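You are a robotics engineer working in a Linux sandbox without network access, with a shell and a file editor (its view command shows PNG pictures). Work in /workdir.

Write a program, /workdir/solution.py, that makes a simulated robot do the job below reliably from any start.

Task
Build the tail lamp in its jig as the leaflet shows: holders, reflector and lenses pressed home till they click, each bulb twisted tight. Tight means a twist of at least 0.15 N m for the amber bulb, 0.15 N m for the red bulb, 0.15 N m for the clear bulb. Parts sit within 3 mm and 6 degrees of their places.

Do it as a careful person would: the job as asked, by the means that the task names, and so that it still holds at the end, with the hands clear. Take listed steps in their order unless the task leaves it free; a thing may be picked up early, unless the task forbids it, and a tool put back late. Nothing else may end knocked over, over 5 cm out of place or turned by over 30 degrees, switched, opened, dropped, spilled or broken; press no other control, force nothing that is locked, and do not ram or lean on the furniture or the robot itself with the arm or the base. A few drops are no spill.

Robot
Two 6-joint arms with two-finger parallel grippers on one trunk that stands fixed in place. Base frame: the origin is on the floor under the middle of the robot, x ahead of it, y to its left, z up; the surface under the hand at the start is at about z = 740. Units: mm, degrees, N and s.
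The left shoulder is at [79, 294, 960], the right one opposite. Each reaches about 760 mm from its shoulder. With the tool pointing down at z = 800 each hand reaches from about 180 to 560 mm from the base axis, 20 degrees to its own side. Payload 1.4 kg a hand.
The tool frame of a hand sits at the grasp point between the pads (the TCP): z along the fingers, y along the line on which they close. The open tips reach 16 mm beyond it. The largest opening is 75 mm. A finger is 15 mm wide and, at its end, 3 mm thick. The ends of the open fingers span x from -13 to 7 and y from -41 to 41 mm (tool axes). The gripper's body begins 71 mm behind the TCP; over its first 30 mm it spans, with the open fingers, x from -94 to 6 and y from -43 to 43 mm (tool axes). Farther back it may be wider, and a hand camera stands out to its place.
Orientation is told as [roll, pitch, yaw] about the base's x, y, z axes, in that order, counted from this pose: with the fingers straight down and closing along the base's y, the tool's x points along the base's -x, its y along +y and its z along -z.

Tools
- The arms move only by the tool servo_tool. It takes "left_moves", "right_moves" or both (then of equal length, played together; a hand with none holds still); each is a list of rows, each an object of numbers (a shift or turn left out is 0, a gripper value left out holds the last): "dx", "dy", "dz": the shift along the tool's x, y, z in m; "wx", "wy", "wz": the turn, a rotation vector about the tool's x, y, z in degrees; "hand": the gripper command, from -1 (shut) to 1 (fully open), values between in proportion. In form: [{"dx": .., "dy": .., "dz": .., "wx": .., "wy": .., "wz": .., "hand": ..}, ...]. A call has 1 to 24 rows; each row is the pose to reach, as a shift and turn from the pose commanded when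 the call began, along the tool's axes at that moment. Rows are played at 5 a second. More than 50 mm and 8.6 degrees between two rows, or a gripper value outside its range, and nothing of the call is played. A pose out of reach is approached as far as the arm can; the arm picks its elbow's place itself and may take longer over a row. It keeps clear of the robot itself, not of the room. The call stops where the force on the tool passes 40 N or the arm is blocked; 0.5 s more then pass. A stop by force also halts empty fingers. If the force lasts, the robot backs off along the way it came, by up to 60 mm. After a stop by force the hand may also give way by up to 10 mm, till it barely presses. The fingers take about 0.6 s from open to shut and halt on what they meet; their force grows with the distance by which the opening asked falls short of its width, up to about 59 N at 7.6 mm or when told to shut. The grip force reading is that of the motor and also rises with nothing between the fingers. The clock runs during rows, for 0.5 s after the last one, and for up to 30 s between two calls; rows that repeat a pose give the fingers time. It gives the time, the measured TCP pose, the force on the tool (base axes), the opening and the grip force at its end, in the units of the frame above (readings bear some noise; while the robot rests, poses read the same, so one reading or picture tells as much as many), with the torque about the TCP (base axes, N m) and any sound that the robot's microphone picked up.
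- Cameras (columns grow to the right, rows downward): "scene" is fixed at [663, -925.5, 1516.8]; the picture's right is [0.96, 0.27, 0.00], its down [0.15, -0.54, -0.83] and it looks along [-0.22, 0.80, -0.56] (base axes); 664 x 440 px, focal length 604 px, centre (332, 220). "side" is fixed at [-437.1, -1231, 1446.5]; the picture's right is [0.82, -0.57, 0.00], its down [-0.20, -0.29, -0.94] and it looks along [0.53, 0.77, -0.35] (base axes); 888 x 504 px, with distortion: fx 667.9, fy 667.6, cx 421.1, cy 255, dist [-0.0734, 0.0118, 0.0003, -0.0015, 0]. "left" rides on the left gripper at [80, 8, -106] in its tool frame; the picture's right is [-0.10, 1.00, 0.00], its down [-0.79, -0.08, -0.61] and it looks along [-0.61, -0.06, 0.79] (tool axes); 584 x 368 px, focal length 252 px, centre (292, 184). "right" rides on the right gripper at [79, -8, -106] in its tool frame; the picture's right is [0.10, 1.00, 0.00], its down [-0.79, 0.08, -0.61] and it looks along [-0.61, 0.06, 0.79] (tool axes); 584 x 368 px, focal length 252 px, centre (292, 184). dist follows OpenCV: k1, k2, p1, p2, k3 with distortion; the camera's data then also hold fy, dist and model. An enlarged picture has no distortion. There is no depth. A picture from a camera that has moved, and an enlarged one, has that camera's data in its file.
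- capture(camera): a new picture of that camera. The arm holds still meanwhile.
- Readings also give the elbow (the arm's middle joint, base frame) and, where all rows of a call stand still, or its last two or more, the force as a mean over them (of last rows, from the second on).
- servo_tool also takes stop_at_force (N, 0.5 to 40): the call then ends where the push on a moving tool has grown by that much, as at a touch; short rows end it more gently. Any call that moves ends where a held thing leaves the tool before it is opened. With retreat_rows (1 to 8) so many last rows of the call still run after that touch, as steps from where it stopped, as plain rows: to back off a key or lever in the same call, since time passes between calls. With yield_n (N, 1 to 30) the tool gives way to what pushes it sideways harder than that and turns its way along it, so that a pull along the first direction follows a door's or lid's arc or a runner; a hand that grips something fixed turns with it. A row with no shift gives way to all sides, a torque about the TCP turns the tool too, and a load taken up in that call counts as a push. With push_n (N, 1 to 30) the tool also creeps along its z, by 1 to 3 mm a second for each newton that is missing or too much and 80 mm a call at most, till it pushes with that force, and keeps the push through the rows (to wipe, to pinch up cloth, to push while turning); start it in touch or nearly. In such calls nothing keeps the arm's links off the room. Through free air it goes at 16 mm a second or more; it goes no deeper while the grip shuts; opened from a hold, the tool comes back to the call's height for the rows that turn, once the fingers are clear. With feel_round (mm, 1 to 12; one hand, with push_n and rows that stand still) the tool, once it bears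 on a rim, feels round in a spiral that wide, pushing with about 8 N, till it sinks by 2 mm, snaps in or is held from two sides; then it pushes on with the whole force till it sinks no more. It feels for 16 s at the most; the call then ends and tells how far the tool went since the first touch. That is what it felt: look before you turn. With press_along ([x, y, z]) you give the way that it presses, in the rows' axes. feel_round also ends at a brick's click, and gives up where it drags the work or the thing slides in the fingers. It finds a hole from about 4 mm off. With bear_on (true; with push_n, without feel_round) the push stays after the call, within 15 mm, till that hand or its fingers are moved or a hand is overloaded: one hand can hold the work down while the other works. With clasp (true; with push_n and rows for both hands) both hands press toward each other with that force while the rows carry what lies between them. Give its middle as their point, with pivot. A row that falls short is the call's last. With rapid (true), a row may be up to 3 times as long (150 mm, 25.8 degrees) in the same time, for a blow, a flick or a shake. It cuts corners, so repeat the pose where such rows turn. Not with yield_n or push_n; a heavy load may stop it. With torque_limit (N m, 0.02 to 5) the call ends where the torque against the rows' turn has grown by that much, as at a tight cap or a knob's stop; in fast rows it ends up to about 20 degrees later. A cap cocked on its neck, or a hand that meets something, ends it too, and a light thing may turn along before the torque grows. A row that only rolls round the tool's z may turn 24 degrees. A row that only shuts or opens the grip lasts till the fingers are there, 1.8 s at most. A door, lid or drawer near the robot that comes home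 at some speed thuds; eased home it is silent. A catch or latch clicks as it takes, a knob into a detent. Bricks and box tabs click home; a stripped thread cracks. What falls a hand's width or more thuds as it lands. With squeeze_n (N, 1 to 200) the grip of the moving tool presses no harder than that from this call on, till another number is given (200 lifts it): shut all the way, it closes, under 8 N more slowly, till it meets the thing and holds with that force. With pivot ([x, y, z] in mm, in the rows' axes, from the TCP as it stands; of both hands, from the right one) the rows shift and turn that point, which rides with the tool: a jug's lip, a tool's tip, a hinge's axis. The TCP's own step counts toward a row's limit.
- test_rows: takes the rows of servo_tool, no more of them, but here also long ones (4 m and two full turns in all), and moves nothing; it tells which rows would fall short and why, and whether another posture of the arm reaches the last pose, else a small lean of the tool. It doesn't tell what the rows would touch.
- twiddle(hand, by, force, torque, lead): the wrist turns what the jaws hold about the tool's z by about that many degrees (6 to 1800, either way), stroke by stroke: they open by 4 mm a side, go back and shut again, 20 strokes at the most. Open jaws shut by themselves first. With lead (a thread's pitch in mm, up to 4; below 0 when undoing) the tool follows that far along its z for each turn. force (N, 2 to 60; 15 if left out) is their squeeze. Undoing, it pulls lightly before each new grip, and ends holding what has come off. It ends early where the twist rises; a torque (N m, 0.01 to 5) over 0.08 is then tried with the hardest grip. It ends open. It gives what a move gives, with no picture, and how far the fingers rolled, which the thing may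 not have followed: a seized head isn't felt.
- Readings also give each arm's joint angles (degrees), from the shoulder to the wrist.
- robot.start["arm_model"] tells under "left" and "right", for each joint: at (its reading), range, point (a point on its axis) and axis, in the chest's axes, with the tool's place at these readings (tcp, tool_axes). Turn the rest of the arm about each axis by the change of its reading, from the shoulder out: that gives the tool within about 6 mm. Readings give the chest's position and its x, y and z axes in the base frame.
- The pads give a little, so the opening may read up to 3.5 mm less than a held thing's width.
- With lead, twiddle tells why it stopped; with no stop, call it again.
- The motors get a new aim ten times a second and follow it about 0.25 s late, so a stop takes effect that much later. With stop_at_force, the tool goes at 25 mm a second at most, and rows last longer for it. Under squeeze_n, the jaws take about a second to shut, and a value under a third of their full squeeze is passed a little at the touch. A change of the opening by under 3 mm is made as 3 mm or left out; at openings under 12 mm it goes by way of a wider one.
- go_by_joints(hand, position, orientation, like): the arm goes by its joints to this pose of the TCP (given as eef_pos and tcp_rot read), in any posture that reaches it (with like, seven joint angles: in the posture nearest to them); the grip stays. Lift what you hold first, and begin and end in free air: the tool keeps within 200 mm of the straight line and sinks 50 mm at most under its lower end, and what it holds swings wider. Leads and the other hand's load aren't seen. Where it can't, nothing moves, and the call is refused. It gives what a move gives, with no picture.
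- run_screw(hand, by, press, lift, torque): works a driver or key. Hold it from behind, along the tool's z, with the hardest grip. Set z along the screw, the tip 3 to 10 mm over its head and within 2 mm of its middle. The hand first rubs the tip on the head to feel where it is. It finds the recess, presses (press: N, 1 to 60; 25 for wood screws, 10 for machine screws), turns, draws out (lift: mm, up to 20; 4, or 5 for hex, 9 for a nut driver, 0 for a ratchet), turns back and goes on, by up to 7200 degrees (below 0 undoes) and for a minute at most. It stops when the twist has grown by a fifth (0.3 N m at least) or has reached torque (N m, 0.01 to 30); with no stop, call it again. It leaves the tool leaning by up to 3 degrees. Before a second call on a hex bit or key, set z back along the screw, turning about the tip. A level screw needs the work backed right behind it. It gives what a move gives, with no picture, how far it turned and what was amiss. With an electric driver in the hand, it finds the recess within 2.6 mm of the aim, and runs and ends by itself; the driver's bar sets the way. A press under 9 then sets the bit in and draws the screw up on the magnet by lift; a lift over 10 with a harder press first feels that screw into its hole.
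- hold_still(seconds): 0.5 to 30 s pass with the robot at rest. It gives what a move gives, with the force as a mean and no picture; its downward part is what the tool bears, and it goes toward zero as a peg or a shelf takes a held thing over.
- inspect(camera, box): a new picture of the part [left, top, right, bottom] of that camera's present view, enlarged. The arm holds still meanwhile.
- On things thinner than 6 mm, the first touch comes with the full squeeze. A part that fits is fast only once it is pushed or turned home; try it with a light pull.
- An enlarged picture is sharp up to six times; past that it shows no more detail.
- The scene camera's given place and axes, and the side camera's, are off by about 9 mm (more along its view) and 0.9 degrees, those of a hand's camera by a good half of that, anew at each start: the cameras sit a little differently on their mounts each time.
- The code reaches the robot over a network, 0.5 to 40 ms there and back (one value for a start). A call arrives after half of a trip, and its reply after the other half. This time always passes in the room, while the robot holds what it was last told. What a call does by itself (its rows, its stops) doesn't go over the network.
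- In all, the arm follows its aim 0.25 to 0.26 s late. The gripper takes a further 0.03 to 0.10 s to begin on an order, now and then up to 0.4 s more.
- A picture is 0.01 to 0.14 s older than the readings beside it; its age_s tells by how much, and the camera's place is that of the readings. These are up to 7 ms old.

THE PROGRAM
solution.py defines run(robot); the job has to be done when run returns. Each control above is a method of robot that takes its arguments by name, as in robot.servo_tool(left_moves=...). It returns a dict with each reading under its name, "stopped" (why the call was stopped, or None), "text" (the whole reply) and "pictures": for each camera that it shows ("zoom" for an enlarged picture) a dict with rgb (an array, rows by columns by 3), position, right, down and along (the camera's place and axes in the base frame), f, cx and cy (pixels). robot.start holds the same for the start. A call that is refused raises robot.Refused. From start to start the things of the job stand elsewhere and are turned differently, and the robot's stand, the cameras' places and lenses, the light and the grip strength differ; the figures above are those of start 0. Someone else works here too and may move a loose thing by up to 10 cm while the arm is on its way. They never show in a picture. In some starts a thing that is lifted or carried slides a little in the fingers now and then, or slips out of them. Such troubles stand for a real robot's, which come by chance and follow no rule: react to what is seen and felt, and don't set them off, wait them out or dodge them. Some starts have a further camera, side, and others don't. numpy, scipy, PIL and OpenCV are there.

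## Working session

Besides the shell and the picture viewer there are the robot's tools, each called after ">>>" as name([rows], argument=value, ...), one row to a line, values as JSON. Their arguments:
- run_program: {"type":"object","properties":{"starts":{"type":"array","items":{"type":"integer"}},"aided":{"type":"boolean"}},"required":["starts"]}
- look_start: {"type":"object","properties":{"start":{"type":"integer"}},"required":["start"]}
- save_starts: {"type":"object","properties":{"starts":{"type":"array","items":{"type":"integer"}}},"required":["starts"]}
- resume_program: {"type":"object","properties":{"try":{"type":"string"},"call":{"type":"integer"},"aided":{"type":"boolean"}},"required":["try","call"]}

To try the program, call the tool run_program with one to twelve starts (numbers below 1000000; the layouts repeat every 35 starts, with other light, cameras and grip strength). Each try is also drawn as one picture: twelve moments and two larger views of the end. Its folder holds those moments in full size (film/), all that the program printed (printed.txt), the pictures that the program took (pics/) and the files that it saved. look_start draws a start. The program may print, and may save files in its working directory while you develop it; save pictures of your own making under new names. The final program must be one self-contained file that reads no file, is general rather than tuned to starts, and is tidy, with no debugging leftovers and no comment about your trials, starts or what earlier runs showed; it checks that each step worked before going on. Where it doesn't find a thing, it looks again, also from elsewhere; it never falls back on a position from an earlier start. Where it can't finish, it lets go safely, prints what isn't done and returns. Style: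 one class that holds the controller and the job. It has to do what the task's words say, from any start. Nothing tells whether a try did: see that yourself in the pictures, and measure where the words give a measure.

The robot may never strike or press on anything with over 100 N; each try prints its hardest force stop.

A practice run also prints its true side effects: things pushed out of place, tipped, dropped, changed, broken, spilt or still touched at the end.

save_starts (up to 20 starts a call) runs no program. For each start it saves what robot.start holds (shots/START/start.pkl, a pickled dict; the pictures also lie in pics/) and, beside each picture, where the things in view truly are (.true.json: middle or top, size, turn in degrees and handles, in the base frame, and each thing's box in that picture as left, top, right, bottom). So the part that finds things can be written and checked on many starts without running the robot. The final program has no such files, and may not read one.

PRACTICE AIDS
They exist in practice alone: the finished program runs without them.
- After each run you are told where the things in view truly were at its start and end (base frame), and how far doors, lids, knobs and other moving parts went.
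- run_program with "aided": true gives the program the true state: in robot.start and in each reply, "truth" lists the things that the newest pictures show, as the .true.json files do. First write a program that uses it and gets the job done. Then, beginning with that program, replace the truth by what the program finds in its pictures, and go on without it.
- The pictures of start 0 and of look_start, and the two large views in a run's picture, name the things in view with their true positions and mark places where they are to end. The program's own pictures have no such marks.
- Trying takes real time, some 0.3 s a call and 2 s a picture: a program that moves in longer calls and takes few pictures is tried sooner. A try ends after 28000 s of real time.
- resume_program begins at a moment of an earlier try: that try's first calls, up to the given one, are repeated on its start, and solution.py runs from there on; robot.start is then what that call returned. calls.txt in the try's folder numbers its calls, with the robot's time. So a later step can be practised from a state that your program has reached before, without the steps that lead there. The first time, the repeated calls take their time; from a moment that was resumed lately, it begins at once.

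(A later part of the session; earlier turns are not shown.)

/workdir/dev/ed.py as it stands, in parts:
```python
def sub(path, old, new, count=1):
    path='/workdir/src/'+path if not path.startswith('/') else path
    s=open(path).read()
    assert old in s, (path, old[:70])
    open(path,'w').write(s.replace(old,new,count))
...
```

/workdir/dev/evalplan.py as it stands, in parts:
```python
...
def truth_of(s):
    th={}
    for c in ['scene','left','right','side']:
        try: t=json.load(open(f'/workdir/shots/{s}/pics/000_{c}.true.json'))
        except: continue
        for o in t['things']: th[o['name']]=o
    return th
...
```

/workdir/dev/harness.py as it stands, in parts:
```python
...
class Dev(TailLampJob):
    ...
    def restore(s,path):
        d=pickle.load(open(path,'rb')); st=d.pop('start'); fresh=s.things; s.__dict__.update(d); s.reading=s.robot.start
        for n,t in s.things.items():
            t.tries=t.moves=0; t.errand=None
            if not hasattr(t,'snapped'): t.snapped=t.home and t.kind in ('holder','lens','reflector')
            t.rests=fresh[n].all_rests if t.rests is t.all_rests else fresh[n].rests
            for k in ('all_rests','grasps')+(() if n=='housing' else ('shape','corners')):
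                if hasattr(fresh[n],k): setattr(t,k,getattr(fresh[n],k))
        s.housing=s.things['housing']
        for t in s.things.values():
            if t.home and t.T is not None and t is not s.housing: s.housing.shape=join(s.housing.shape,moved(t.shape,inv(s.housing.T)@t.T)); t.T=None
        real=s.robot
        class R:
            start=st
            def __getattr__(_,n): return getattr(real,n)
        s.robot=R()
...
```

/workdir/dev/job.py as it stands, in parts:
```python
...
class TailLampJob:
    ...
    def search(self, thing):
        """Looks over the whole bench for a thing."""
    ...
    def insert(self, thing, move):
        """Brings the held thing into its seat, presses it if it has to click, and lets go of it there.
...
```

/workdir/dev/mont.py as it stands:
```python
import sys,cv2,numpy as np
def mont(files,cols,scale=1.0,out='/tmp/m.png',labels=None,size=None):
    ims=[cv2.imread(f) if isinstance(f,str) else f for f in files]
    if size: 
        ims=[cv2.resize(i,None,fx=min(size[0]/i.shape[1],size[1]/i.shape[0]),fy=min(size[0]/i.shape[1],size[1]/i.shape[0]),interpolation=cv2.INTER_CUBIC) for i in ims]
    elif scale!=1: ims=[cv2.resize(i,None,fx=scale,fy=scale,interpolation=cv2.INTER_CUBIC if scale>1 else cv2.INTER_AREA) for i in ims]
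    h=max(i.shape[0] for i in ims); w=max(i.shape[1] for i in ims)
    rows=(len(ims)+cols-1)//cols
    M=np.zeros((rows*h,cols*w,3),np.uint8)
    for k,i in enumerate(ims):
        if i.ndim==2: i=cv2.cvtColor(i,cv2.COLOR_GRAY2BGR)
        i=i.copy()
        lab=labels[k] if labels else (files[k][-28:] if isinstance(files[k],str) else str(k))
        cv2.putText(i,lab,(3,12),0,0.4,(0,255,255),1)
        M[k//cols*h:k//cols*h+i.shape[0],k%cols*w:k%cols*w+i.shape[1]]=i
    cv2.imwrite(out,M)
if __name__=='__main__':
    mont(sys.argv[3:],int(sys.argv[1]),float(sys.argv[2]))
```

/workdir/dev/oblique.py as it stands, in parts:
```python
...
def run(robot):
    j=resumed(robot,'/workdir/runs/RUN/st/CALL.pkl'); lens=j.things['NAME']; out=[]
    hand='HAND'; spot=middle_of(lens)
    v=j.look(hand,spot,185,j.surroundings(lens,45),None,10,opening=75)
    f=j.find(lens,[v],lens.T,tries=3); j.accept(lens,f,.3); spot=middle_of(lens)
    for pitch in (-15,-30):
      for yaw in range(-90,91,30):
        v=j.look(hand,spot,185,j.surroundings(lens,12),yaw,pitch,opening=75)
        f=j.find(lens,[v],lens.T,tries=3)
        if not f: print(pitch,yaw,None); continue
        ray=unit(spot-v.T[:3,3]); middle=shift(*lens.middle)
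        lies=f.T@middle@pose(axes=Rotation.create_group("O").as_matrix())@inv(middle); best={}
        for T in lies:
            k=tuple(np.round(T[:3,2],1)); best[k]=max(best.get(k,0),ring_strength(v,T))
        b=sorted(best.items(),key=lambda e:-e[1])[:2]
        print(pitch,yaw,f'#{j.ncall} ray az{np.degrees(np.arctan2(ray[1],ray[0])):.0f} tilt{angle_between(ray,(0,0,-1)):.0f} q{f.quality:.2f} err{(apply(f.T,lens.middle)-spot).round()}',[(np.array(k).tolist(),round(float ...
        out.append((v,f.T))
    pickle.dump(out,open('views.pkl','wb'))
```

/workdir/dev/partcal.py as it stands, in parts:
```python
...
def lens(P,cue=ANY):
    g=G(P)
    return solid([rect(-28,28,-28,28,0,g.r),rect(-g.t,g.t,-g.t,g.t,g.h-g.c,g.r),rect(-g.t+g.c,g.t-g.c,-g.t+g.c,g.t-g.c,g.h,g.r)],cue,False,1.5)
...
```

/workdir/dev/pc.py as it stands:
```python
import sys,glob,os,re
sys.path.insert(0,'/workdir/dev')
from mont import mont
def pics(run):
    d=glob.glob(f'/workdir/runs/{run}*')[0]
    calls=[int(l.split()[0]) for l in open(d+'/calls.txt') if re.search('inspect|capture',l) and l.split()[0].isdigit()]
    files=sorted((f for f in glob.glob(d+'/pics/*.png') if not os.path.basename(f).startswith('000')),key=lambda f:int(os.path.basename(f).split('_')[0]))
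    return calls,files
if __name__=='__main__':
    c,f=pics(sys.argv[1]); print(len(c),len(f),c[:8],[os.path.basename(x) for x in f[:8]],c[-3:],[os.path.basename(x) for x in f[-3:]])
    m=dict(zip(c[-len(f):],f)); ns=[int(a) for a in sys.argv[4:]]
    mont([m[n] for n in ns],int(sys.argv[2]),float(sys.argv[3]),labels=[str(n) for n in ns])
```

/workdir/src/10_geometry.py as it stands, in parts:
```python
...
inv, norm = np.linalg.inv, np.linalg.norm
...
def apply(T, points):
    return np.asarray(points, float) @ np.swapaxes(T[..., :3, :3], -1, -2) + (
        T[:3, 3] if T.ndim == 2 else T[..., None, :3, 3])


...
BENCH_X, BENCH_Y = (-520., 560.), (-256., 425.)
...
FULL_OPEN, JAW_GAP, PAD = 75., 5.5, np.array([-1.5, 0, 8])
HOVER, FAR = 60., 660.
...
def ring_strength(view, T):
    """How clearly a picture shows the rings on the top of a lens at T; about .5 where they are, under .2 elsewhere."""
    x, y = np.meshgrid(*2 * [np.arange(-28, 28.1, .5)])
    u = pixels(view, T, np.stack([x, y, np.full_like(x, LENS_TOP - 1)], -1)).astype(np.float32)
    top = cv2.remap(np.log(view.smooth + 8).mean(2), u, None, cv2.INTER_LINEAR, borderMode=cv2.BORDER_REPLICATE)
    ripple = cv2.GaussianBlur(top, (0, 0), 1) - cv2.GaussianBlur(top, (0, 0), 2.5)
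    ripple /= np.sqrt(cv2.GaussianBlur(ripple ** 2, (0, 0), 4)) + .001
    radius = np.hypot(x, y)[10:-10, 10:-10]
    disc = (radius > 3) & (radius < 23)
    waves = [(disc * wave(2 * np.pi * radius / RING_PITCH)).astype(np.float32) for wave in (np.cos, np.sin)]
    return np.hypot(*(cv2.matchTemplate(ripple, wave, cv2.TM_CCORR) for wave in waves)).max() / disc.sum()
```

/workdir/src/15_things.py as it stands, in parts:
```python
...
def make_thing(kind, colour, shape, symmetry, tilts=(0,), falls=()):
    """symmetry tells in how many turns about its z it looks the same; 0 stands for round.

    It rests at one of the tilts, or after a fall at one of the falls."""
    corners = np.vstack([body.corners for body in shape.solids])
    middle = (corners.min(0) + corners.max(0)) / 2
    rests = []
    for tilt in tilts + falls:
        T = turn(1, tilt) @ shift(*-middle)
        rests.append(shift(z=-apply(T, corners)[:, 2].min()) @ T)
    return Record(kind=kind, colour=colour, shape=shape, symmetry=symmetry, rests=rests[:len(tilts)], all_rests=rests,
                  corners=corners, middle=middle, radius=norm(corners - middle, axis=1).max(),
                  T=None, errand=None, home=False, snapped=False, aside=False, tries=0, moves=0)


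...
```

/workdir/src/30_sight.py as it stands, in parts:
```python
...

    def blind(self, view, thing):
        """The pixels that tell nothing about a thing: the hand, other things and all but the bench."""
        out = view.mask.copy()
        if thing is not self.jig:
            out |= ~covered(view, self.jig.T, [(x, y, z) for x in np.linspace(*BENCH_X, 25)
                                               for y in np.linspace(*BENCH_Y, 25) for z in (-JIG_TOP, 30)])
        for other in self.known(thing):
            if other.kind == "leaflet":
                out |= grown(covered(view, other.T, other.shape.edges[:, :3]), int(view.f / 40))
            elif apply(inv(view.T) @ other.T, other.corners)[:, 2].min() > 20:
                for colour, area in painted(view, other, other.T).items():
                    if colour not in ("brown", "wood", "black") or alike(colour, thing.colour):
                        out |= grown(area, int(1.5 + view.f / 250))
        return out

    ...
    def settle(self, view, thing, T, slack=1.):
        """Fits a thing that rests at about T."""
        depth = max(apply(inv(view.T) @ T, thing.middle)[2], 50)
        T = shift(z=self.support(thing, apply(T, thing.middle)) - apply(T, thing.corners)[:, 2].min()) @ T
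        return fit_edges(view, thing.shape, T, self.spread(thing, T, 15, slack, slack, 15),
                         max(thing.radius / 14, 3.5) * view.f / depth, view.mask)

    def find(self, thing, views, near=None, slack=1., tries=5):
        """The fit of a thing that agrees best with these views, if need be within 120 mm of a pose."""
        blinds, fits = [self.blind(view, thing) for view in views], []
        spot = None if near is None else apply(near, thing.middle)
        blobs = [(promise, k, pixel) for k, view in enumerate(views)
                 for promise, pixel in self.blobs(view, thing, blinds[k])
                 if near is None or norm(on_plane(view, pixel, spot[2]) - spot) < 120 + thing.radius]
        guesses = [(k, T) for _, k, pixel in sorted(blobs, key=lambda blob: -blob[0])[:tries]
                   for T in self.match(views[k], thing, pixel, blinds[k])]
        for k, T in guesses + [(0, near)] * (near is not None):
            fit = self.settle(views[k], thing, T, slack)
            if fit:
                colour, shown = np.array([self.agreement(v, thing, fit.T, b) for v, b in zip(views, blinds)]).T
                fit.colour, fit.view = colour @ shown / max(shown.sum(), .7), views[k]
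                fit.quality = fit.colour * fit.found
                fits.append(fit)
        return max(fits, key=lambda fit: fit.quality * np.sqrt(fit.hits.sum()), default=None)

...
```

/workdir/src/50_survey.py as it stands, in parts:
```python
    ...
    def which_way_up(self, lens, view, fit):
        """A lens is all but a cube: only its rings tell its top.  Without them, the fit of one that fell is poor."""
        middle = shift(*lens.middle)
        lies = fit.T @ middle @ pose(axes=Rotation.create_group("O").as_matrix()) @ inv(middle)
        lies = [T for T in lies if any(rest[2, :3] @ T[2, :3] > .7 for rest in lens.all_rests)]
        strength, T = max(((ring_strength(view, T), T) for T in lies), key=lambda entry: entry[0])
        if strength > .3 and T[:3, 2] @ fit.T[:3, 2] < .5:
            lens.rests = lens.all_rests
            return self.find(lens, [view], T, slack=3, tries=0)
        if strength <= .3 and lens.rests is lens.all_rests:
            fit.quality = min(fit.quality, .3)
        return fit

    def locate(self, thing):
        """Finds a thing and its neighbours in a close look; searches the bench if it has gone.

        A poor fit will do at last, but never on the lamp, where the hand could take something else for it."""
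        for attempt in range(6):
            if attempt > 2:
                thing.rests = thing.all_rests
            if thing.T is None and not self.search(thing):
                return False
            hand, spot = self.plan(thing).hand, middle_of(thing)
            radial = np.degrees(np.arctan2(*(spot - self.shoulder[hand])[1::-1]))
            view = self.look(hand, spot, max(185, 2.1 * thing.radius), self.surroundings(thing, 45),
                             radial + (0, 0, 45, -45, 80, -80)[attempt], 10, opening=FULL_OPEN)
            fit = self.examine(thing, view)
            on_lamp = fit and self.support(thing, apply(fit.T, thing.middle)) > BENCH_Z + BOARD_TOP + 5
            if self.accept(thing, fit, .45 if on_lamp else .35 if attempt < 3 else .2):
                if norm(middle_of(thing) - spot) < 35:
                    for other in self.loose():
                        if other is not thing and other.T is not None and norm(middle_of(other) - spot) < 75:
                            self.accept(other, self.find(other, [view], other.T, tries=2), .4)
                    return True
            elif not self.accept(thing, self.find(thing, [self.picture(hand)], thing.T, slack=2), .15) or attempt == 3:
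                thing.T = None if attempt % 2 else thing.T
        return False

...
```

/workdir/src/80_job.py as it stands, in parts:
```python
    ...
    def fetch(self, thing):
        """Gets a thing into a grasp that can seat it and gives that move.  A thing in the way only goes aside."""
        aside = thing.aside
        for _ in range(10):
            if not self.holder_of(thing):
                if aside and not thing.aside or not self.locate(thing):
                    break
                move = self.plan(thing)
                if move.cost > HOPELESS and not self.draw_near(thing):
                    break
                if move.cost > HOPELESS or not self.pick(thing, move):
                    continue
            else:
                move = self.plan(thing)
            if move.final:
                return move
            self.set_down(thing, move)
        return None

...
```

>>> resume_program(try="056_start2117", call=508, aided=true)

```text
start 2117: the program ran to its end; ended at 731 s after 45 calls; force stops 1, the hardest at 40 N; side effects: none; picture: runs/057_start2117/film.png
truly, at the start (base frame, mm): tail lamp housing middle [354.0, 38.0, 752.0], turned -86.0 degrees; green bulb holder middle [400.0, -171.0, 755.0], turned 169.0 degrees; blue bulb holder middle [306.0, -379.0, 755.0], turned -123.0 degrees; yellow bulb holder middle [516.0, -68.0, 763.0], turned -42.0 degrees; amber bulb middle [561.0, -181.0, 754.0], turned 58.0 degrees; red bulb middle [310.0, -227.0, 751.0], turned 121.0 degrees; clear bulb middle [459.0, -254.0, 755.0], turned 120.0 degrees; red reflector middle [484.0, -447.0, 747.0], turned 151.0 degrees; amber lens middle [547.0, 307.0, 768.0], turned -54.0 degrees; red lens middle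 [529.0, 208.0, 768.0], turned -29.0 degrees; clear lens middle [445.0, 286.0, 768.0], turned -2.0 degrees; orange lead middle [327.0, -605.0, 743.0]; white lead middle [415.0, -605.0, 743.0]; bulb board middle [443.0, -327.0, 751.0], turned -91.0 degrees; orange plug middle [306.0, -703.0, 747.0], turned -180.0 degrees; orange plug middle [348.0, -703.0, 747.0], turned 180.0 degrees
truly, at the end (base frame, mm): tail lamp housing middle [500.0, -51.0, 760.0], turned -90.0 degrees; green bulb holder middle [500.0, 35.0, 769.0], turned -103.0 degrees; blue bulb holder middle [500.0, -27.0, 769.0], turned 178.0 degrees; yellow bulb holder middle [500.0, -89.0, 769.0], turned -121.0 degrees; amber bulb middle [500.0, 35.0, 792.0], turned 53.0 degrees; red bulb middle [500.0, -27.0, 792.0], turned 64.0 degrees; clear bulb middle [499.0, -89.0, 792.0], turned 66.0 degrees; red reflector middle [500.0, -145.0, 773.0], turned -90.0 degrees; amber lens middle [500.0, 35.0, 795.0], turned -180.0 degrees; red lens middle [500.0, -27.0, 795.0], turned -90.0 degrees; clear lens middle [373.0, -49.0, 768.0], turned 7.0 degrees; bulb board middle [443.0, -327.0, 751.0], turned -91.0 degrees; tail lamp leaflet middle [783.0, -80.0, 873.0], turned -94.0 degrees
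-15 -90 #514 ray az-57 tilt37 q0.84 err[0. 2. 3.] [([1.0, 0.1, -0.0], 0.33, -0.28), ([-0.0, -0.0, -1.0], 0.12, -0.79)]
-15 -60 #517 ray az-57 tilt38 q0.80 err[0. 2. 2.] [([1.0, 0.1, -0.0], 0.33, -0.28), ([-0.0, -0.0, -1.0], 0.11, -0.79)]
-15 -30 #520 ray az-28 tilt37 q0.81 err[2. 1. 2.] [([1.0, 0.1, 0.0], 0.37, -0.51), ([0.0, 0.0, -1.0], 0.1, -0.8)]
-15 0 #523 ray az3 tilt38 q0.85 err[3. 0. 3.] [([1.0, 0.1, 0.0], 0.42, -0.61), ([-0.0, -0.0, 1.0], 0.13, 0.79)]
-15 30 #526 ray az33 tilt37 q0.91 err[3. 1. 2.] [([1.0, 0.1, 0.0], 0.4, -0.54), ([0.0, 0.0, -1.0], 0.12, -0.8)]
-15 60 #529 ray az62 tilt38 q0.92 err[2. 1. 1.] [([1.0, 0.1, 0.0], 0.24, -0.34), ([0.0, 0.0, -1.0], 0.1, -0.79)]
-15 90 #532 ray az93 tilt38 q0.97 err[3. 1. 1.] [([0.0, 0.0, -1.0], 0.11, -0.79), ([0.1, -1.0, -0.0], 0.09, 0.61)]
-30 -90 #535 ray az-43 tilt52 q0.59 err[-1.  1.  1.] [([1.0, 0.1, -0.0], 0.35, -0.53), ([-0.0, -0.0, -1.0], 0.1, -0.61)]
-30 -60 #538 ray az-43 tilt52 q0.56 err[0. 0. 1.] [([1.0, 0.1, -0.0], 0.34, -0.53), ([-0.0, -0.0, -1.0], 0.1, -0.61)]
-30 -30 #541 ray az-28 tilt52 q0.65 err[0. 2. 2.] [([1.0, 0.1, 0.0], 0.35, -0.66), ([0.0, 0.0, -1.0], 0.11, -0.61)]
-30 0 #544 ray az2 tilt53 q0.76 err[2. 1. 4.] [([1.0, 0.1, 0.0], 0.32, -0.8), ([0.0, 0.0, -1.0], 0.11, -0.61)]
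-30 30 #547 ray az32 tilt52 q0.90 err[3. 1. 4.] [([1.0, 0.1, 0.0], 0.28, -0.71), ([0.0, 0.0, -1.0], 0.12, -0.61)]
-30 60 #550 ray az62 tilt53 q0.92 err[3. 1. 3.] [([1.0, 0.1, 0.0], 0.36, -0.44), ([0.0, 0.0, -1.0], 0.11, -0.61)]
-30 90 #553 ray az92 tilt52 q0.96 err[3. 1. 2.] [([-0.0, 0.0, -1.0], 0.1, -0.61), ([1.0, 0.1, 0.0], 0.09, -0.05)]
```

```bash
cd /workdir; python3 - <<'EOF'
import glob,re,numpy as np
up=[]; side=[]
for d in sorted(glob.glob('runs/0[3-5]*')):
    try: L=open(d+'/log.txt').read().splitlines()
    except: continue
    for i,l in enumerate(L[:-1]):
        if l.startswith(' wayup') and 'rings' in l:
            m=re.search(r'ttilt(\d+)',L[i+1]); e=re.search(r'err\[(.*?)\]',L[i+1])
            if m and e and np.linalg.norm([float(x) for x in e[1].split()])<15:
                r=float(l.split('rings')[1]); (up if int(m[1])<10 else side).append((r,d[5:],L[i+1].split()[1],L[i+1].split()[-1]))
print(len(up),sorted(up)[:10]); print(np.percentile([u[0] for u in up],[1,5,50,95]))
EOF
sed 's/RUN/056_start2108/;s/CALL/510/;s/NAME/red lens/;s/HAND/right/;s/(-15,-30)/(-18,)/' dev/oblique.py > solution.py; grep "accept red lens" runs/056_start2108/log.txt | tail -6 | cut -c1-110;  grep "accept amber lens" runs/056_start2112/log.txt | sed -n 3,4p | cut -c1-110
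```

```text
2324 [(0.3, '054_start2104', 'amber', '#463'), (0.31, '038_start7', 'amber', '#503'), (0.31, '040_start32', 'amber', '#504'), (0.32, '042_start39', 'amber', '#541'), (0.32, '043_start39', 'amber', '#608'), (0.35, '054_start2104', 'clear', '#525'), (0.38, '056_start2113', 'amber', '#449'), (0.39, '042_start39', 'clear', '#606'), (0.4, '040_start32', 'red', '#537'), (0.4, '043_start39', 'clear', '#691')]
[0.48 0.55 0.57 0.58]
 accept red lens False q0.30 at[405.9  43.5 768.9] tilt90 err[-1.1 -0.5  0.9] ttilt90 #513
 accept red lens True q0.93 at[406.   43.7 768.6] tilt90 err[-1.  -0.3  0.6] ttilt90 #514
 accept red lens True q0.87 at[406.3  45.4 766.3] tilt90 err[-0.7  1.4 -1.7] ttilt90 #519
 accept red lens False q0.30 at[347.   -2.  768.7] tilt90 err[-1.   2.   0.7] ttilt90 #538
 accept red lens True q0.96 at[347.3  -1.6 768.1] tilt91 err[-0.7  2.4  0.1] ttilt90 #539
 accept red lens True q0.90 at[347.   -3.3 766.6] tilt90 err[-1.   0.7 -1.4] ttilt90 #544
 accept amber lens False q0.30 at[446.2 305.5 761.2] tilt91 err[ 2.2  0.5 -6.8] ttilt90 #494
 accept amber lens True q0.76 at[446.7 305.7 760. ] tilt91 err[ 2.7  0.7 -8. ] ttilt90 #495
```

>>> resume_program(try="056_start2108", call=510, aided=true)

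```text
start 2108: the program ran to its end; ended at 703 s after 24 calls; force stops 0; side effects: none; picture: runs/058_start2108/film.png
truly, at the start (base frame, mm): tail lamp housing middle [308.0, -39.0, 752.0], turned -86.0 degrees; green bulb holder middle [428.0, -106.0, 755.0], turned -32.0 degrees; blue bulb holder middle [545.0, -14.0, 763.0], turned 93.0 degrees; yellow bulb holder middle [440.0, -464.0, 755.0], turned 12.0 degrees; amber bulb middle [583.0, -216.0, 751.0], turned 113.0 degrees; red bulb middle [430.0, -286.0, 761.0], turned -10.0 degrees; clear bulb middle [455.0, -234.0, 751.0], turned -81.0 degrees; red reflector middle [313.0, -244.0, 747.0], turned 22.0 degrees; amber lens middle [459.0, 341.0, 768.0], turned -79.0 degrees; red lens middle [387.0, 138.0, 768.0], turned 150.0 degrees; clear lens middle [616.0, 319.0, 768.0], turned -140.0 degrees; orange lead middle [327.0, -605.0, 743.0]; white lead middle [415.0, -605.0, 743.0]; bulb board middle [449.0, -325.0, 751.0], turned -90.0 degrees; orange plug middle [306.0, -703.0, 747.0], turned -180.0 degrees; orange plug middle [348.0, -703.0, 747.0], turned 180.0 degrees
truly, at the end (base frame, mm): tail lamp housing middle [500.0, -49.0, 760.0], turned -90.0 degrees; green bulb holder middle [500.0, 37.0, 769.0], turned 85.0 degrees; blue bulb holder middle [500.0, -25.0, 769.0], turned -125.0 degrees; yellow bulb holder middle [500.0, -87.0, 769.0], turned -55.0 degrees; amber bulb middle [500.0, 37.0, 792.0], turned 22.0 degrees; red bulb middle [500.0, -25.0, 792.0], turned -175.0 degrees; clear bulb middle [500.0, -87.0, 792.0], turned 77.0 degrees; red reflector middle [500.0, -143.0, 773.0], turned 90.0 degrees; amber lens middle [500.0, 37.0, 795.0], turned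 90.0 degrees; red lens middle [407.0, 44.0, 768.0], turned 115.0 degrees; clear lens middle [616.0, 319.0, 768.0], turned -140.0 degrees; tail lamp leaflet middle [722.0, 40.0, 873.0], turned -82.0 degrees; bulb board middle [449.0, -325.0, 751.0], turned -90.0 degrees
-18 -90 #516 ray az-57 tilt40 q0.64 err[-2.  2. -2.] [([0.4, -0.9, 0.0], 0.55, -0.63), ([-0.0, 0.0, 1.0], 0.18, 0.76)]
-18 -60 #519 ray az-57 tilt41 q0.68 err[-1.  3. -1.] [([0.4, -0.9, 0.0], 0.54, -0.63), ([-0.0, 0.0, 1.0], 0.17, 0.76)]
-18 -30 #522 ray az-28 tilt40 q0.81 err[-0.  2. -0.] [([0.4, -0.9, -0.0], 0.51, -0.5), ([-0.0, -0.0, -1.0], 0.1, -0.76)]
-18 0 #525 ray az2 tilt41 q0.78 err[1. 0. 0.] [([0.4, -0.9, -0.0], 0.44, -0.24), ([-0.0, 0.0, -1.0], 0.12, -0.76)]
-18 30 #528 ray az33 tilt40 q0.90 err[ 2.  0. -0.] [([0.0, 0.0, -1.0], 0.12, -0.76), ([-0.9, -0.4, -0.0], 0.09, 0.63)]
-18 60 #531 ray az63 tilt41 q0.91 err[1. 1. 1.] [([0.0, 0.0, -1.0], 0.12, -0.76), ([0.4, -0.9, -0.0], 0.09, 0.4)]
-18 90 #534 ray az93 tilt41 q0.78 err[ 2.  0. -1.] [([0.4, -0.9, -0.0], 0.47, 0.6), ([-0.0, 0.0, -1.0], 0.11, -0.76)]
```

```bash
cd /workdir; for p in 038_start11:370 039_start22:555 042_start45:535 042_start52:120 056_start2108:507 056_start2112:488; do d=runs/${p%:*}; n=${p#*:}; i=$(grep -n "^  #$n " $d/log.txt | cut -d: -f1); echo "== $p"; head -$i $d/log.txt | grep " plan " | tail -1 | cut -c1-80; sed -n "$((i-3)),${i}p" $d/log.txt | grep "^  #" | sed 's/stops so far[^|]*|//;s/(.* hand): the held.*//' | cut -c1-130; tail -n +$i $d/log.txt | grep -m1 "^ accept" | cut -c1-100; done; for d in runs/05[3-6]*; do echo -n "$(basename $d | cut -c10-):$(grep -c SLID $d/log.txt 2>/dev/null) "; done
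```

```text
== 038_start11:370
 plan amber lens left lean-12 cost0.6 final=True skew0 to[448.4  89.  810.8]
  #368 t503 l7 stop10 at[389.3 288.1 782.8] F[-0.1 -0.6  1.1] M0.01 w66.8 g0 
  #369 t504 l1 sque50.0 at[389.8 288.1 782.8] F[-1.5 -0.9  2.3] M0.02 w55.2 g54 
  #370 t506 l3  at[389.3 287.4 842.7] F[0.1 0.6 0.2] M-0.01 w0.0 g37 stopped in row 3 
 accept amber lens True q0.94 at[402.2 256.4 766.5] tilt1 err[-2.8  2.4 -1.5] ttilt0 #373
== 039_start22:555
 plan clear lens left lean-12 cost0.6 final=True skew0 to[448.8  65.4 810.8]
  #552 t753 l1 sque50.0 at[406.4 395.9 783. ] F[0.5 1.  1.5] M0.0 w55.2 g50 
  #553 t754 l3  at[409.6 396.5 842.4] F[-0.5  0.4 -1.7] M-0.03 w55.2 g50 
  #555 t756 l16  at[466.4 250.1 913.9] F[-2.8  0.2  0.5] M0.0 w0.0 g38 stopped in row 7 
 accept clear lens False q0.30 at[402.1 341.5 768.1] tilt6 err[ 0.1 -2.5  0.1] ttilt90 #561
== 042_start45:535
 plan clear lens left lean-12 cost1.4 final=True skew0 to[398.1 -85.5 810.8]
  #532 t728 l1 sque50.0 at[466.6 315.7 781.6] F[-2.8 -0.2  3.1] M0.04 w55.0 g53 
  #533 t729 l3  at[469.4 314.8 840.9] F[ 0.4 -0.7 -1.3] M0.01 w55.0 g53 
  #535 t731 l24  at[498.3 199.  879.6] F[-1.6  0.2 -0.4] M0.02 w0.0 g41 stopped in row 5 
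 accept clear lens True q0.90 at[536.9 286.2 765.1] tilt1 err[ 0.9 -0.8 -2.9] ttilt0 #541
== 042_start52:120
 plan housing right lean0 cost0.0 final=True skew0 to[499.6 -51.4 766.5]
  #118 t159 r7 stop10 at[351.8  38.8 759.8] F[ 0.5 -0.1  0.6] M-0.07 w68.5 g0 
  #119 t161 r1 sque50.0 at[352.   38.3 759.4] F[1.7 3.  5.4] M-0.04 w57.7 g54 
  #120 t163 r3  at[349.9  36.9 821.6] F[ 0.2 -0.5 -0.6] M-0.02 w0.0 g41 stopped in row 3 
 accept housing True q0.62 at[356.5  42.3 754.3] tilt1 err[1.5 1.3 2.3] ttilt0 #123
== 056_start2108:507
 plan red lens right lean-24 cost2.6 final=True skew0 to[499.  -29.8 810. ]
  #504 t677 r1 sque50.0 at[383.8 137.6 785.3] F[-1.7 -1.9  3.8] M0.02 w55.1 g53 
  #505 t678 r3  at[383.2 138.2 844.2] F[ 0.8  0.9 -1.4] M0.03 w55.1 g53 
  #507 t680 r15  at[405.   12.1 881.5] F[-0.1  0.  -0.6] M-0.03 w0.0 g41 stopped in row 7 
 accept red lens False q0.30 at[405.9  43.5 768.9] tilt90 err[-1.1 -0.5  0.9] ttilt90 #513
== 056_start2112:488
 plan amber lens left lean0 cost0.0 final=True skew0 to[448.8  87.1 811.3]
  #485 t699 l1 sque50.0 at[329.3 350.3 783.3] F[0.2 0.4 0.1] M0.01 w55.1 g46 
  #486 t700 l3  at[331.7 350.5 843.9] F[ 0.  -0.1  0.1] M-0.01 w55.5 g46 
  #488 t704 l21  at[401.5 275.5 867.5] F[-1.5 -0.7  0.5] M0.01 w0.0 g6 stopped in row 9 
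 accept amber lens False q0.30 at[446.2 305.5 761.2] tilt91 err[ 2.2  0.5 -6.8] ttilt90 #494
121:0 156:0 191:0 2100:0 2101:1 2102:0 2103:0 2104:0 2105:1 2106:0 2107:0 2107: 2108:0 2109:1 2110:1 2111:1 2112:0 2113:0 2114:0 2115:1 2117:3 
```

```bash
cd /workdir; cp -r src src_bak9; sed -n 150,182p src/10_geometry.py; grep -n "FAR\b" src/*.py
```

```text
                  patches=[b for s in shapes for b in s.patches])


def moved(shape, T):
    """A shape's edges and solids in the axes in which it lies at T."""
    E, R = shape.edges.copy(), T[:3, :3]
    E[:, :3], E[:, 3:15] = apply(T, E[:, :3]), (E[:, 3:15].reshape(-1, 4, 3) @ R.T).reshape(-1, 12)
    solids = [Record(corners=apply(T, b.corners), planes=b.planes @ inv(T), colour=b.colour) for b in shape.solids]
    return Record(edges=E, solids=solids, patches=solids)


def hidden(eye, points, solids, margin=.3):
    """Which points have one of the solids between them and the eye."""
    out = np.zeros(len(points), bool)
    for body in solids:
        a = body.planes[:, :3] @ eye + body.planes[:, 3] + margin
        b = points @ body.planes[:, :3].T + body.planes[:, 3] + margin
        t = a / np.where(np.abs(a - b) < 1e-9, 1e-9, a - b)
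        enter = np.where((a > 0) & (b <= 0), t, 0).max(1)
        leave = np.where((a <= 0) & (b > 0), t, 1).min(1)
        out |= ~((a > 0) & (b > 0)).any(1) & (enter < leave)
    return out


# Jig and housing share their axes: x runs from the amber end to the reflector, z is up.
BENCH_Z, JIG_TOP, BOARD_TOP = 740., 8., 10.
BENCH_X, BENCH_Y = (-520., 560.), (-256., 425.)
SOCKET_X = (-86., -24., 38.)
HOLDER_COLOURS, LAMP_COLOURS = ("green", "blue", "yellow"), ("amber", "red", "clear")
DECK, REFLECTOR_X, BORE, THREAD, RING_PITCH = 17.3, 94., 12., 2.8, 4.
FLANGE, HOLDER_TOP, GLOBE_Z, GLOBE_R, LENS_TOP, REFLECTOR_TOP = 12., 30., 34., 12.63, 57., 13.8


src/10_geometry.py:276:HOVER, FAR = 60., 660.
src/80_job.py:31:        if thing.kind in ("housing", "lens") or norm(out[:2]) < FAR or not lenses:
```

```bash
cd /workdir/dev; sed -n 262,280p ../src/10_geometry.py; python3 - <<'EOF'
from ed import *
sub('10_geometry.py','HOVER, FAR = 60., 660.','HOVER, FAR, TOO_FAR = 60., 660., 800.')
sub('10_geometry.py','about .5 where they are, under .2 elsewhere."""','.25 to .6 where they are, under .2 elsewhere."""')
sub('50_survey.py','''        if strength > .3 and T[:3, 2] @ fit.T[:3, 2] < .5:
''','''        if strength > .24 and T[:3, 2] @ fit.T[:3, 2] < .5:
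''')
sub('50_survey.py','if strength <= .3 and lens.rests','if strength <= .24 and lens.rests')
sub('50_survey.py','''        A poor fit will do at last, but never on the lamp, where the hand could take something else for it."""
''','''        A poor fit will do at last, but never on the lamp, where the hand could take something else for it.
        Further looks at a lens are slanting ones, which show its rings also where it lies on its side."""
''')
sub('50_survey.py','''                             radial + (0, 0, 45, -45, 80, -80)[attempt], 10, opening=FULL_OPEN)
''','''                             radial + (0, 0, 45, -45, 80, -80)[attempt],
                             -18 if attempt and thing.kind == "lens" else 10, opening=FULL_OPEN)
''')
sub('30_sight.py','''    def blind(self, view, thing):''','''    def on_bench(self, spot):
        """Whether a spot lies over the bench, and near enough to be of use."""
        x, y, _ = apply(inv(self.jig.T), spot)
        return (BENCH_X[0] < x < BENCH_X[1] and BENCH_Y[0] - 30 < y < BENCH_Y[1]
                and any(norm((spot - shoulder)[:2]) < TOO_FAR for shoulder in self.shoulder.values()))

    def blind(self, view, thing):''')
sub('30_sight.py','''            fit = self.settle(views[k], thing, T, slack)
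            if fit:
''','''            fit = self.settle(views[k], thing, T, slack)
            if fit and (not thing.grasps or self.on_bench(apply(fit.T, thing.middle))):
''')
sub('15_things.py','aside=False, tries=0, moves=0)','aside=False, tries=0, moves=0, missed=0)')
sub('80_job.py','''                if aside and not thing.aside or not self.locate(thing):
                    break
''','''                if aside and not thing.aside or thing.missed > 2:
                    break
                if not self.locate(thing):
                    thing.missed += 1
                    break
                thing.missed = 0
''')
sub('../dev/harness.py','t.tries=t.moves=0;','t.tries=t.moves=t.missed=0;')
EOF
cd ..; dev/res.sh 056_start2117 508; python3 - <<'EOF'
import sys; sys.path.insert(0,'/workdir/dev')
from evalplan import *
lo=[];
for n in range(35):
    th=truth_of(n)
    for k,t in th.items():
        if any(w in k for w in ('holder','lens','reflector','housing')) or k.endswith(' bulb'):
            c=np.array(t['centre']); lo.append((min(np.hypot(c[0]-79,abs(c[1])-294),9999),c[0],c[1],n,k))
print(sorted(lo)[-3:]); print(sorted(lo,key=lambda e:e[1])[:3])
EOF
```

```text
# ---------------------------------------------------------------- the arms

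SIDE = {"left": 1, "right": -1}
DOWN = np.diag([-1., 1, -1])
UPPER_ARM, FOREARM, WRIST_DROP, WRIST_TO_TCP = 264., np.array([245., 0, 60]), 74., np.array([44., 0, 166.3])
STRAIGHT = np.degrees(np.arctan2(FOREARM[2], FOREARM[0]))
JOINT_LOW = np.array([-100., -60, 24, -88, 2, -118])
JOINT_HIGH = np.array([100., 118, 160, 88, 178, 118])
STIFFNESS, FLEX = np.array([6.5, 6.5, 6.5, .35, .33, .3]), .14
JOINT_SPREAD, MOUNT_SPREAD = (.6, .6, 1.2, 3, 2.5, 3), (3.5, 3.5, 7, .5, .5, .5)
JOINT_PLAY = (.15, .15, .2, .7, .7, .7)
FULL_OPEN, JAW_GAP, PAD = 75., 5.5, np.array([-1.5, 0, 8])
HOVER, FAR = 60., 660.
REGRASP, AWKWARD, HOPELESS = 5., 100., 140.
SQUEEZE, BEARING = 50., 18.
TIGHT, WRIST_FRICTION = .15, .06
SLAB_FRONT, SLAB_TOP = 161., -99.
[(np.float64(636.6419715978518), np.float64(686.0), np.float64(-102.0), 24, 'red bulb'), (np.float64(653.9373058634902), np.float64(732.0), np.float64(329.0), 13, 'red lens'), (np.float64(724.3680003975879), np.float64(757.0), np.float64(-39.0), 16, 'green bulb holder')]
[(np.float64(213.00234740490538), np.float64(206.0), np.float64(123.0), 30, 'clear bulb'), (np.float64(144.31216164966833), np.float64(214.0), np.float64(-243.0), 12, 'yellow bulb holder'), (np.float64(212.8097742116184), np.float64(217.0), np.float64(132.0), 0, 'green bulb holder')]
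```

>>> resume_program(try="056_start2117", call=508, aided=true)

```text
start 2117: the program ran to its end; ended at 1255 s after 466 calls; force stops 0; side effects: none; picture: runs/059_start2117/film.png
truly, at the start (base frame, mm): tail lamp housing middle [354.0, 38.0, 752.0], turned -86.0 degrees; green bulb holder middle [400.0, -171.0, 755.0], turned 169.0 degrees; blue bulb holder middle [306.0, -379.0, 755.0], turned -123.0 degrees; yellow bulb holder middle [516.0, -68.0, 763.0], turned -42.0 degrees; amber bulb middle [561.0, -181.0, 754.0], turned 58.0 degrees; red bulb middle [310.0, -227.0, 751.0], turned 121.0 degrees; clear bulb middle [459.0, -254.0, 755.0], turned 120.0 degrees; red reflector middle [484.0, -447.0, 747.0], turned 151.0 degrees; amber lens middle [547.0, 307.0, 768.0], turned -54.0 degrees; red lens middle [529.0, 208.0, 768.0], turned -29.0 degrees; clear lens middle [445.0, 286.0, 768.0], turned -2.0 degrees; orange lead middle [327.0, -605.0, 743.0]; white lead middle [415.0, -605.0, 743.0]; bulb board middle [443.0, -327.0, 751.0], turned -91.0 degrees; orange plug middle [306.0, -703.0, 747.0], turned -180.0 degrees; orange plug middle [348.0, -703.0, 747.0], turned 180.0 degrees
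truly, at the end (base frame, mm): tail lamp housing middle [500.0, -49.0, 760.0], turned -90.0 degrees; green bulb holder middle [500.0, 37.0, 769.0], turned -103.0 degrees; blue bulb holder middle [500.0, -25.0, 769.0], turned 178.0 degrees; yellow bulb holder middle [500.0, -87.0, 769.0], turned -121.0 degrees; amber bulb middle [500.0, 37.0, 792.0], turned 53.0 degrees; red bulb middle [500.0, -25.0, 792.0], turned 64.0 degrees; clear bulb middle [500.0, -87.0, 793.0], turned 66.0 degrees; red reflector middle [500.0, -143.0, 773.0], turned -90.0 degrees; amber lens middle [500.0, 37.0, 795.0], turned -180.0 degrees; red lens middle [500.0, -25.0, 795.0], turned -90.0 degrees; clear lens middle [350.0, -5.0, 768.0], turned 90.0 degrees; bulb board middle [443.0, -327.0, 751.0], turned -91.0 degrees; orange lead middle [327.0, -605.0, 743.0]; white lead middle [415.0, -605.0, 743.0]; green lead middle [503.0, -605.0, 743.0]
Not done: clear lens
```

```bash
cd /workdir; L=runs/059_start2117/log.txt; grep -v "^  #\|refit jig\|refit housing\|sight_seated housing\|check_housing" $L | cut -c1-140 | head -64; grep -c "set_down" $L
```

```text
= left_standing clear lens -> False #508 t690
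 plan clear lens right lean12 cost1.9 final=True skew0 to[499.7 -88.4 811.4]
 wayup q0.30 z[ 1.   0.1 -0. ] -> q0.30 z[ 1.   0.1 -0. ] rings0.20
 accept clear lens False q0.30 at[370.1 -49.  766.5] tilt91 err[-2.9  0.  -1.5] ttilt90 #511
 accept clear lens True q0.90 at[370.6 -48.6 765.1] tilt92 err[-2.4  0.4 -2.9] ttilt90 #512
 plan clear lens right lean-90 cost15.0 final=False skew0 to[ 336.2 -157.3  776. ]
 wayup q0.89 z[1.  0.1 0. ] -> q0.89 z[1.  0.1 0. ] rings0.33
 accept clear lens True q0.89 at[373.7 -48.9 769.4] tilt90 err[0.7 0.1 1.4] ttilt90 #515
= locate clear lens -> True #515 t696
 plan clear lens right lean-90 cost15.0 final=False skew0 to[ 336.2 -157.3  776. ]
 refit clear lens q0.88 found0.98 col0.90 n224 d[-3.  -0.2 -2.1] rot[-0.   0.   0.2] #518 true[373.0, -49.0, 768.0] tilt90 mine[370.7 -49.1 
 lower left1.0 None
= pick clear lens -> True #522 t706
 refit clear lens q0.91 found0.99 col0.92 n150 d[ 0.8 -0.3 -0.7] rot[ 0.3 -0.4  0.2] #525 true[337.0, -155.0, 827.0] tilt91 mine[ 336.3 -156
 lower left5.0 clear lens
= set_down clear lens -> None #531 t720
 plan clear lens right lean36 cost8.2 final=True skew0 to[499.7 -91.7 810.7]
 wayup q0.30 z[-0. -0.  1.] -> q0.30 z[-0. -0.  1.] rings0.05
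 accept clear lens False q0.30 at[ 331.6 -157.   771. ] tilt3 err[-4.4 -3.   3. ] ttilt90 #534
 accept clear lens True q0.86 at[ 331.7 -157.1  770.8] tilt3 err[-4.3 -3.1  2.8] ttilt90 #535
 plan clear lens right lean12 cost1.9 final=True skew0 to[499.7 -88.4 811.4]
 wayup q0.30 z[ 0.8 -0.6 -0. ] -> q0.30 z[ 0.8 -0.6 -0. ] rings0.06
 accept clear lens False q0.30 at[ 335.8 -155.3  770.8] tilt91 err[-0.2 -1.3  2.8] ttilt90 #538
 accept clear lens True q0.88 at[ 335.5 -155.6  770.5] tilt92 err[-0.5 -1.6  2.5] ttilt90 #539
 plan clear lens right lean90 cost15.6 final=False skew0 to[348.3  -3.8 776. ]
 wayup q0.30 z[-0.8  0.6  0. ] -> q0.30 z[-0.8  0.6  0. ] rings0.18
 accept clear lens False q0.30 at[ 335.8 -154.2  769.1] tilt90 err[-0.2 -0.2  1.1] ttilt90 #542
 accept clear lens True q0.88 at[ 335.8 -154.4  769.1] tilt90 err[-0.2 -0.4  1.1] ttilt90 #543
 plan clear lens right lean36 cost7.9 final=True skew0 to[499.7 -91.7 810.7]
 wayup q0.30 z[ 0.8 -0.6 -0. ] -> q0.30 z[ 0.8 -0.6 -0. ] rings0.06
 accept clear lens True q0.30 at[ 334.4 -154.7  770.8] tilt91 err[-1.6 -0.7  2.8] ttilt90 #546
= locate clear lens -> True #546 t737
 plan clear lens right lean-48 cost14.2 final=True skew0 to[499.7 -95.1 807.5]
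 refit clear lens q0.92 found0.92 col0.99 n220 d[-1.8 -1.  -3.5] rot[ 0.6 -0.1  0.3] #549 true[336.0, -154.0, 768.0] tilt90 mine[ 332.5 -155
 lower left0.1 None
= pick clear lens -> True #553 t748
 refit clear lens q0.76 found0.94 col0.81 n147 d[-0.4  1.9  0.5] rot[ 0.  -1.8 -0.1] #557 true[500.0, -89.0, 868.0] tilt177 mine[499.6 -87.5
 lineup clear lens est[ 0.1 -1.8 74.7] tilt2 err[ 0.1 -1.8  0.5] ttilt177 #557
 refit clear lens q0.64 found0.86 col0.75 n147 d[-0.6  1.6  0.6] rot[ 0.  -1.5 -0. ] #562 true[499.0, -82.0, 853.0] tilt179 mine[498.2 -80.2
 lineup clear lens est[-1.1  4.6 58.8] tilt4 err[-0.1 -1.4 -0.4] ttilt179 #562
 refit clear lens q0.64 found0.87 col0.74 n146 d[-0.5  2.3  0.4] rot[ 0.2 -2.   0. ] #568 true[501.0, -82.0, 850.0] tilt179 mine[500.4 -80.2
 lineup clear lens est[ 1.9  6.3 55. ] tilt4 err[-0.1 -0.7 -1.2] ttilt179 #568
 refit clear lens q0.62 found0.84 col0.74 n147 d[-0.5  1.9  0.5] rot[ 0.  -1.8 -0.1] #574 true[501.0, -82.0, 851.0] tilt179 mine[499.7 -79.7
 lineup clear lens est[ 0.7  4.7 56.2] tilt4 err[-1.4 -0.3 -1. ] ttilt179 #574
= insert clear lens -> False #580 t782
= install clear lens -> False #580 t782
 plan clear lens right lean-48 cost12.0 final=False skew0 to[348.1 -11.7 782.2]
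 refit clear lens q0.55 found0.63 col0.88 n156 d[-0.1  0.5 -6. ] rot[-0.   1.6 -0.1] #583 true[348.0, -8.0, 817.0] tilt177 mine[345.7  -6.4 
 refit clear lens q0.80 found0.94 col0.85 n156 d[-0.3  0.9 -6.3] rot[0.  2.1 0. ] #585 true[348.0, -8.0, 847.0] tilt177 mine[345.9  -5.7 849
 refit clear lens q0.80 found0.94 col0.85 n156 d[-0.1  0.4 -0.1] rot[ 0.3 -0.2  0.1] #585 true[348.0, -8.0, 847.0] tilt177 mine[346.1  -5.6 
 lower left3.6 clear lens
= set_down clear lens -> None #591 t796
= left_standing clear lens -> False #594 t800
 plan clear lens right lean12 cost2.0 final=True skew0 to[499.4 -87.7 811.4]
 wayup q0.30 z[ 0. -0.  1.] -> q0.30 z[ 0. -0.  1.] rings0.05
 accept clear lens False q0.30 at[347.9   0.3 770.8] tilt1 err[-3.1  2.3  2.8] ttilt180 #597
 accept clear lens True q0.51 at[347.9   0.4 770.9] tilt1 err[-3.1  2.4  2.9] ttilt180 #598
 plan clear lens right lean12 cost2.0 final=True skew0 to[499.4 -87.7 811.4]
 wayup q0.30 z[-0. -0.  1.] -> q0.30 z[-0. -0.  1.] rings0.06
 accept clear lens False q0.30 at[349.4   0.1 772.8] tilt2 err[-1.6  2.1  4.8] ttilt180 #601
 accept clear lens True q0.75 at[349.7   0.5 770.9] tilt179 err[-1.3  2.5  2.9] ttilt180 #602
 plan clear lens left lean132 cost19.8 final=False skew0 to[351.5  76.1 774.9]
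 wayup q0.30 z[ 0. -0. -1.] -> q0.30 z[ 0. -0. -1.] rings0.07
 accept clear lens False q0.30 at[350.8  -1.4 767.8] tilt179 err[-0.2  0.6 -0.2] ttilt180 #607
8
```

```bash
cd /workdir; ls runs/059_start2117/pics | head -4; head -3 runs/059_start2117/calls.txt; grep -c "inspect\|capture" runs/059_start2117/calls.txt; python3 dev/pc.py 059_start2117 3 0.8 515 538 542 546 597 601 607
```

```text
1005_zoom.json
1005_zoom.png
1011_zoom.json
1011_zoom.png
1 1.0 s test_rows
2 2.6 s servo_tool
3 2.6 s test_rows
201
201 108 [5, 8, 11, 14, 17, 20, 23, 26] ['558_zoom.png', '561_zoom.png', '562_right.png', '565_zoom.png', '568_zoom.png', '575_zoom.png', '584_zoom.png', '585_right.png'] [960, 962, 970] ['1021_zoom.png', '1023_zoom.png', '1031_zoom.png']
```

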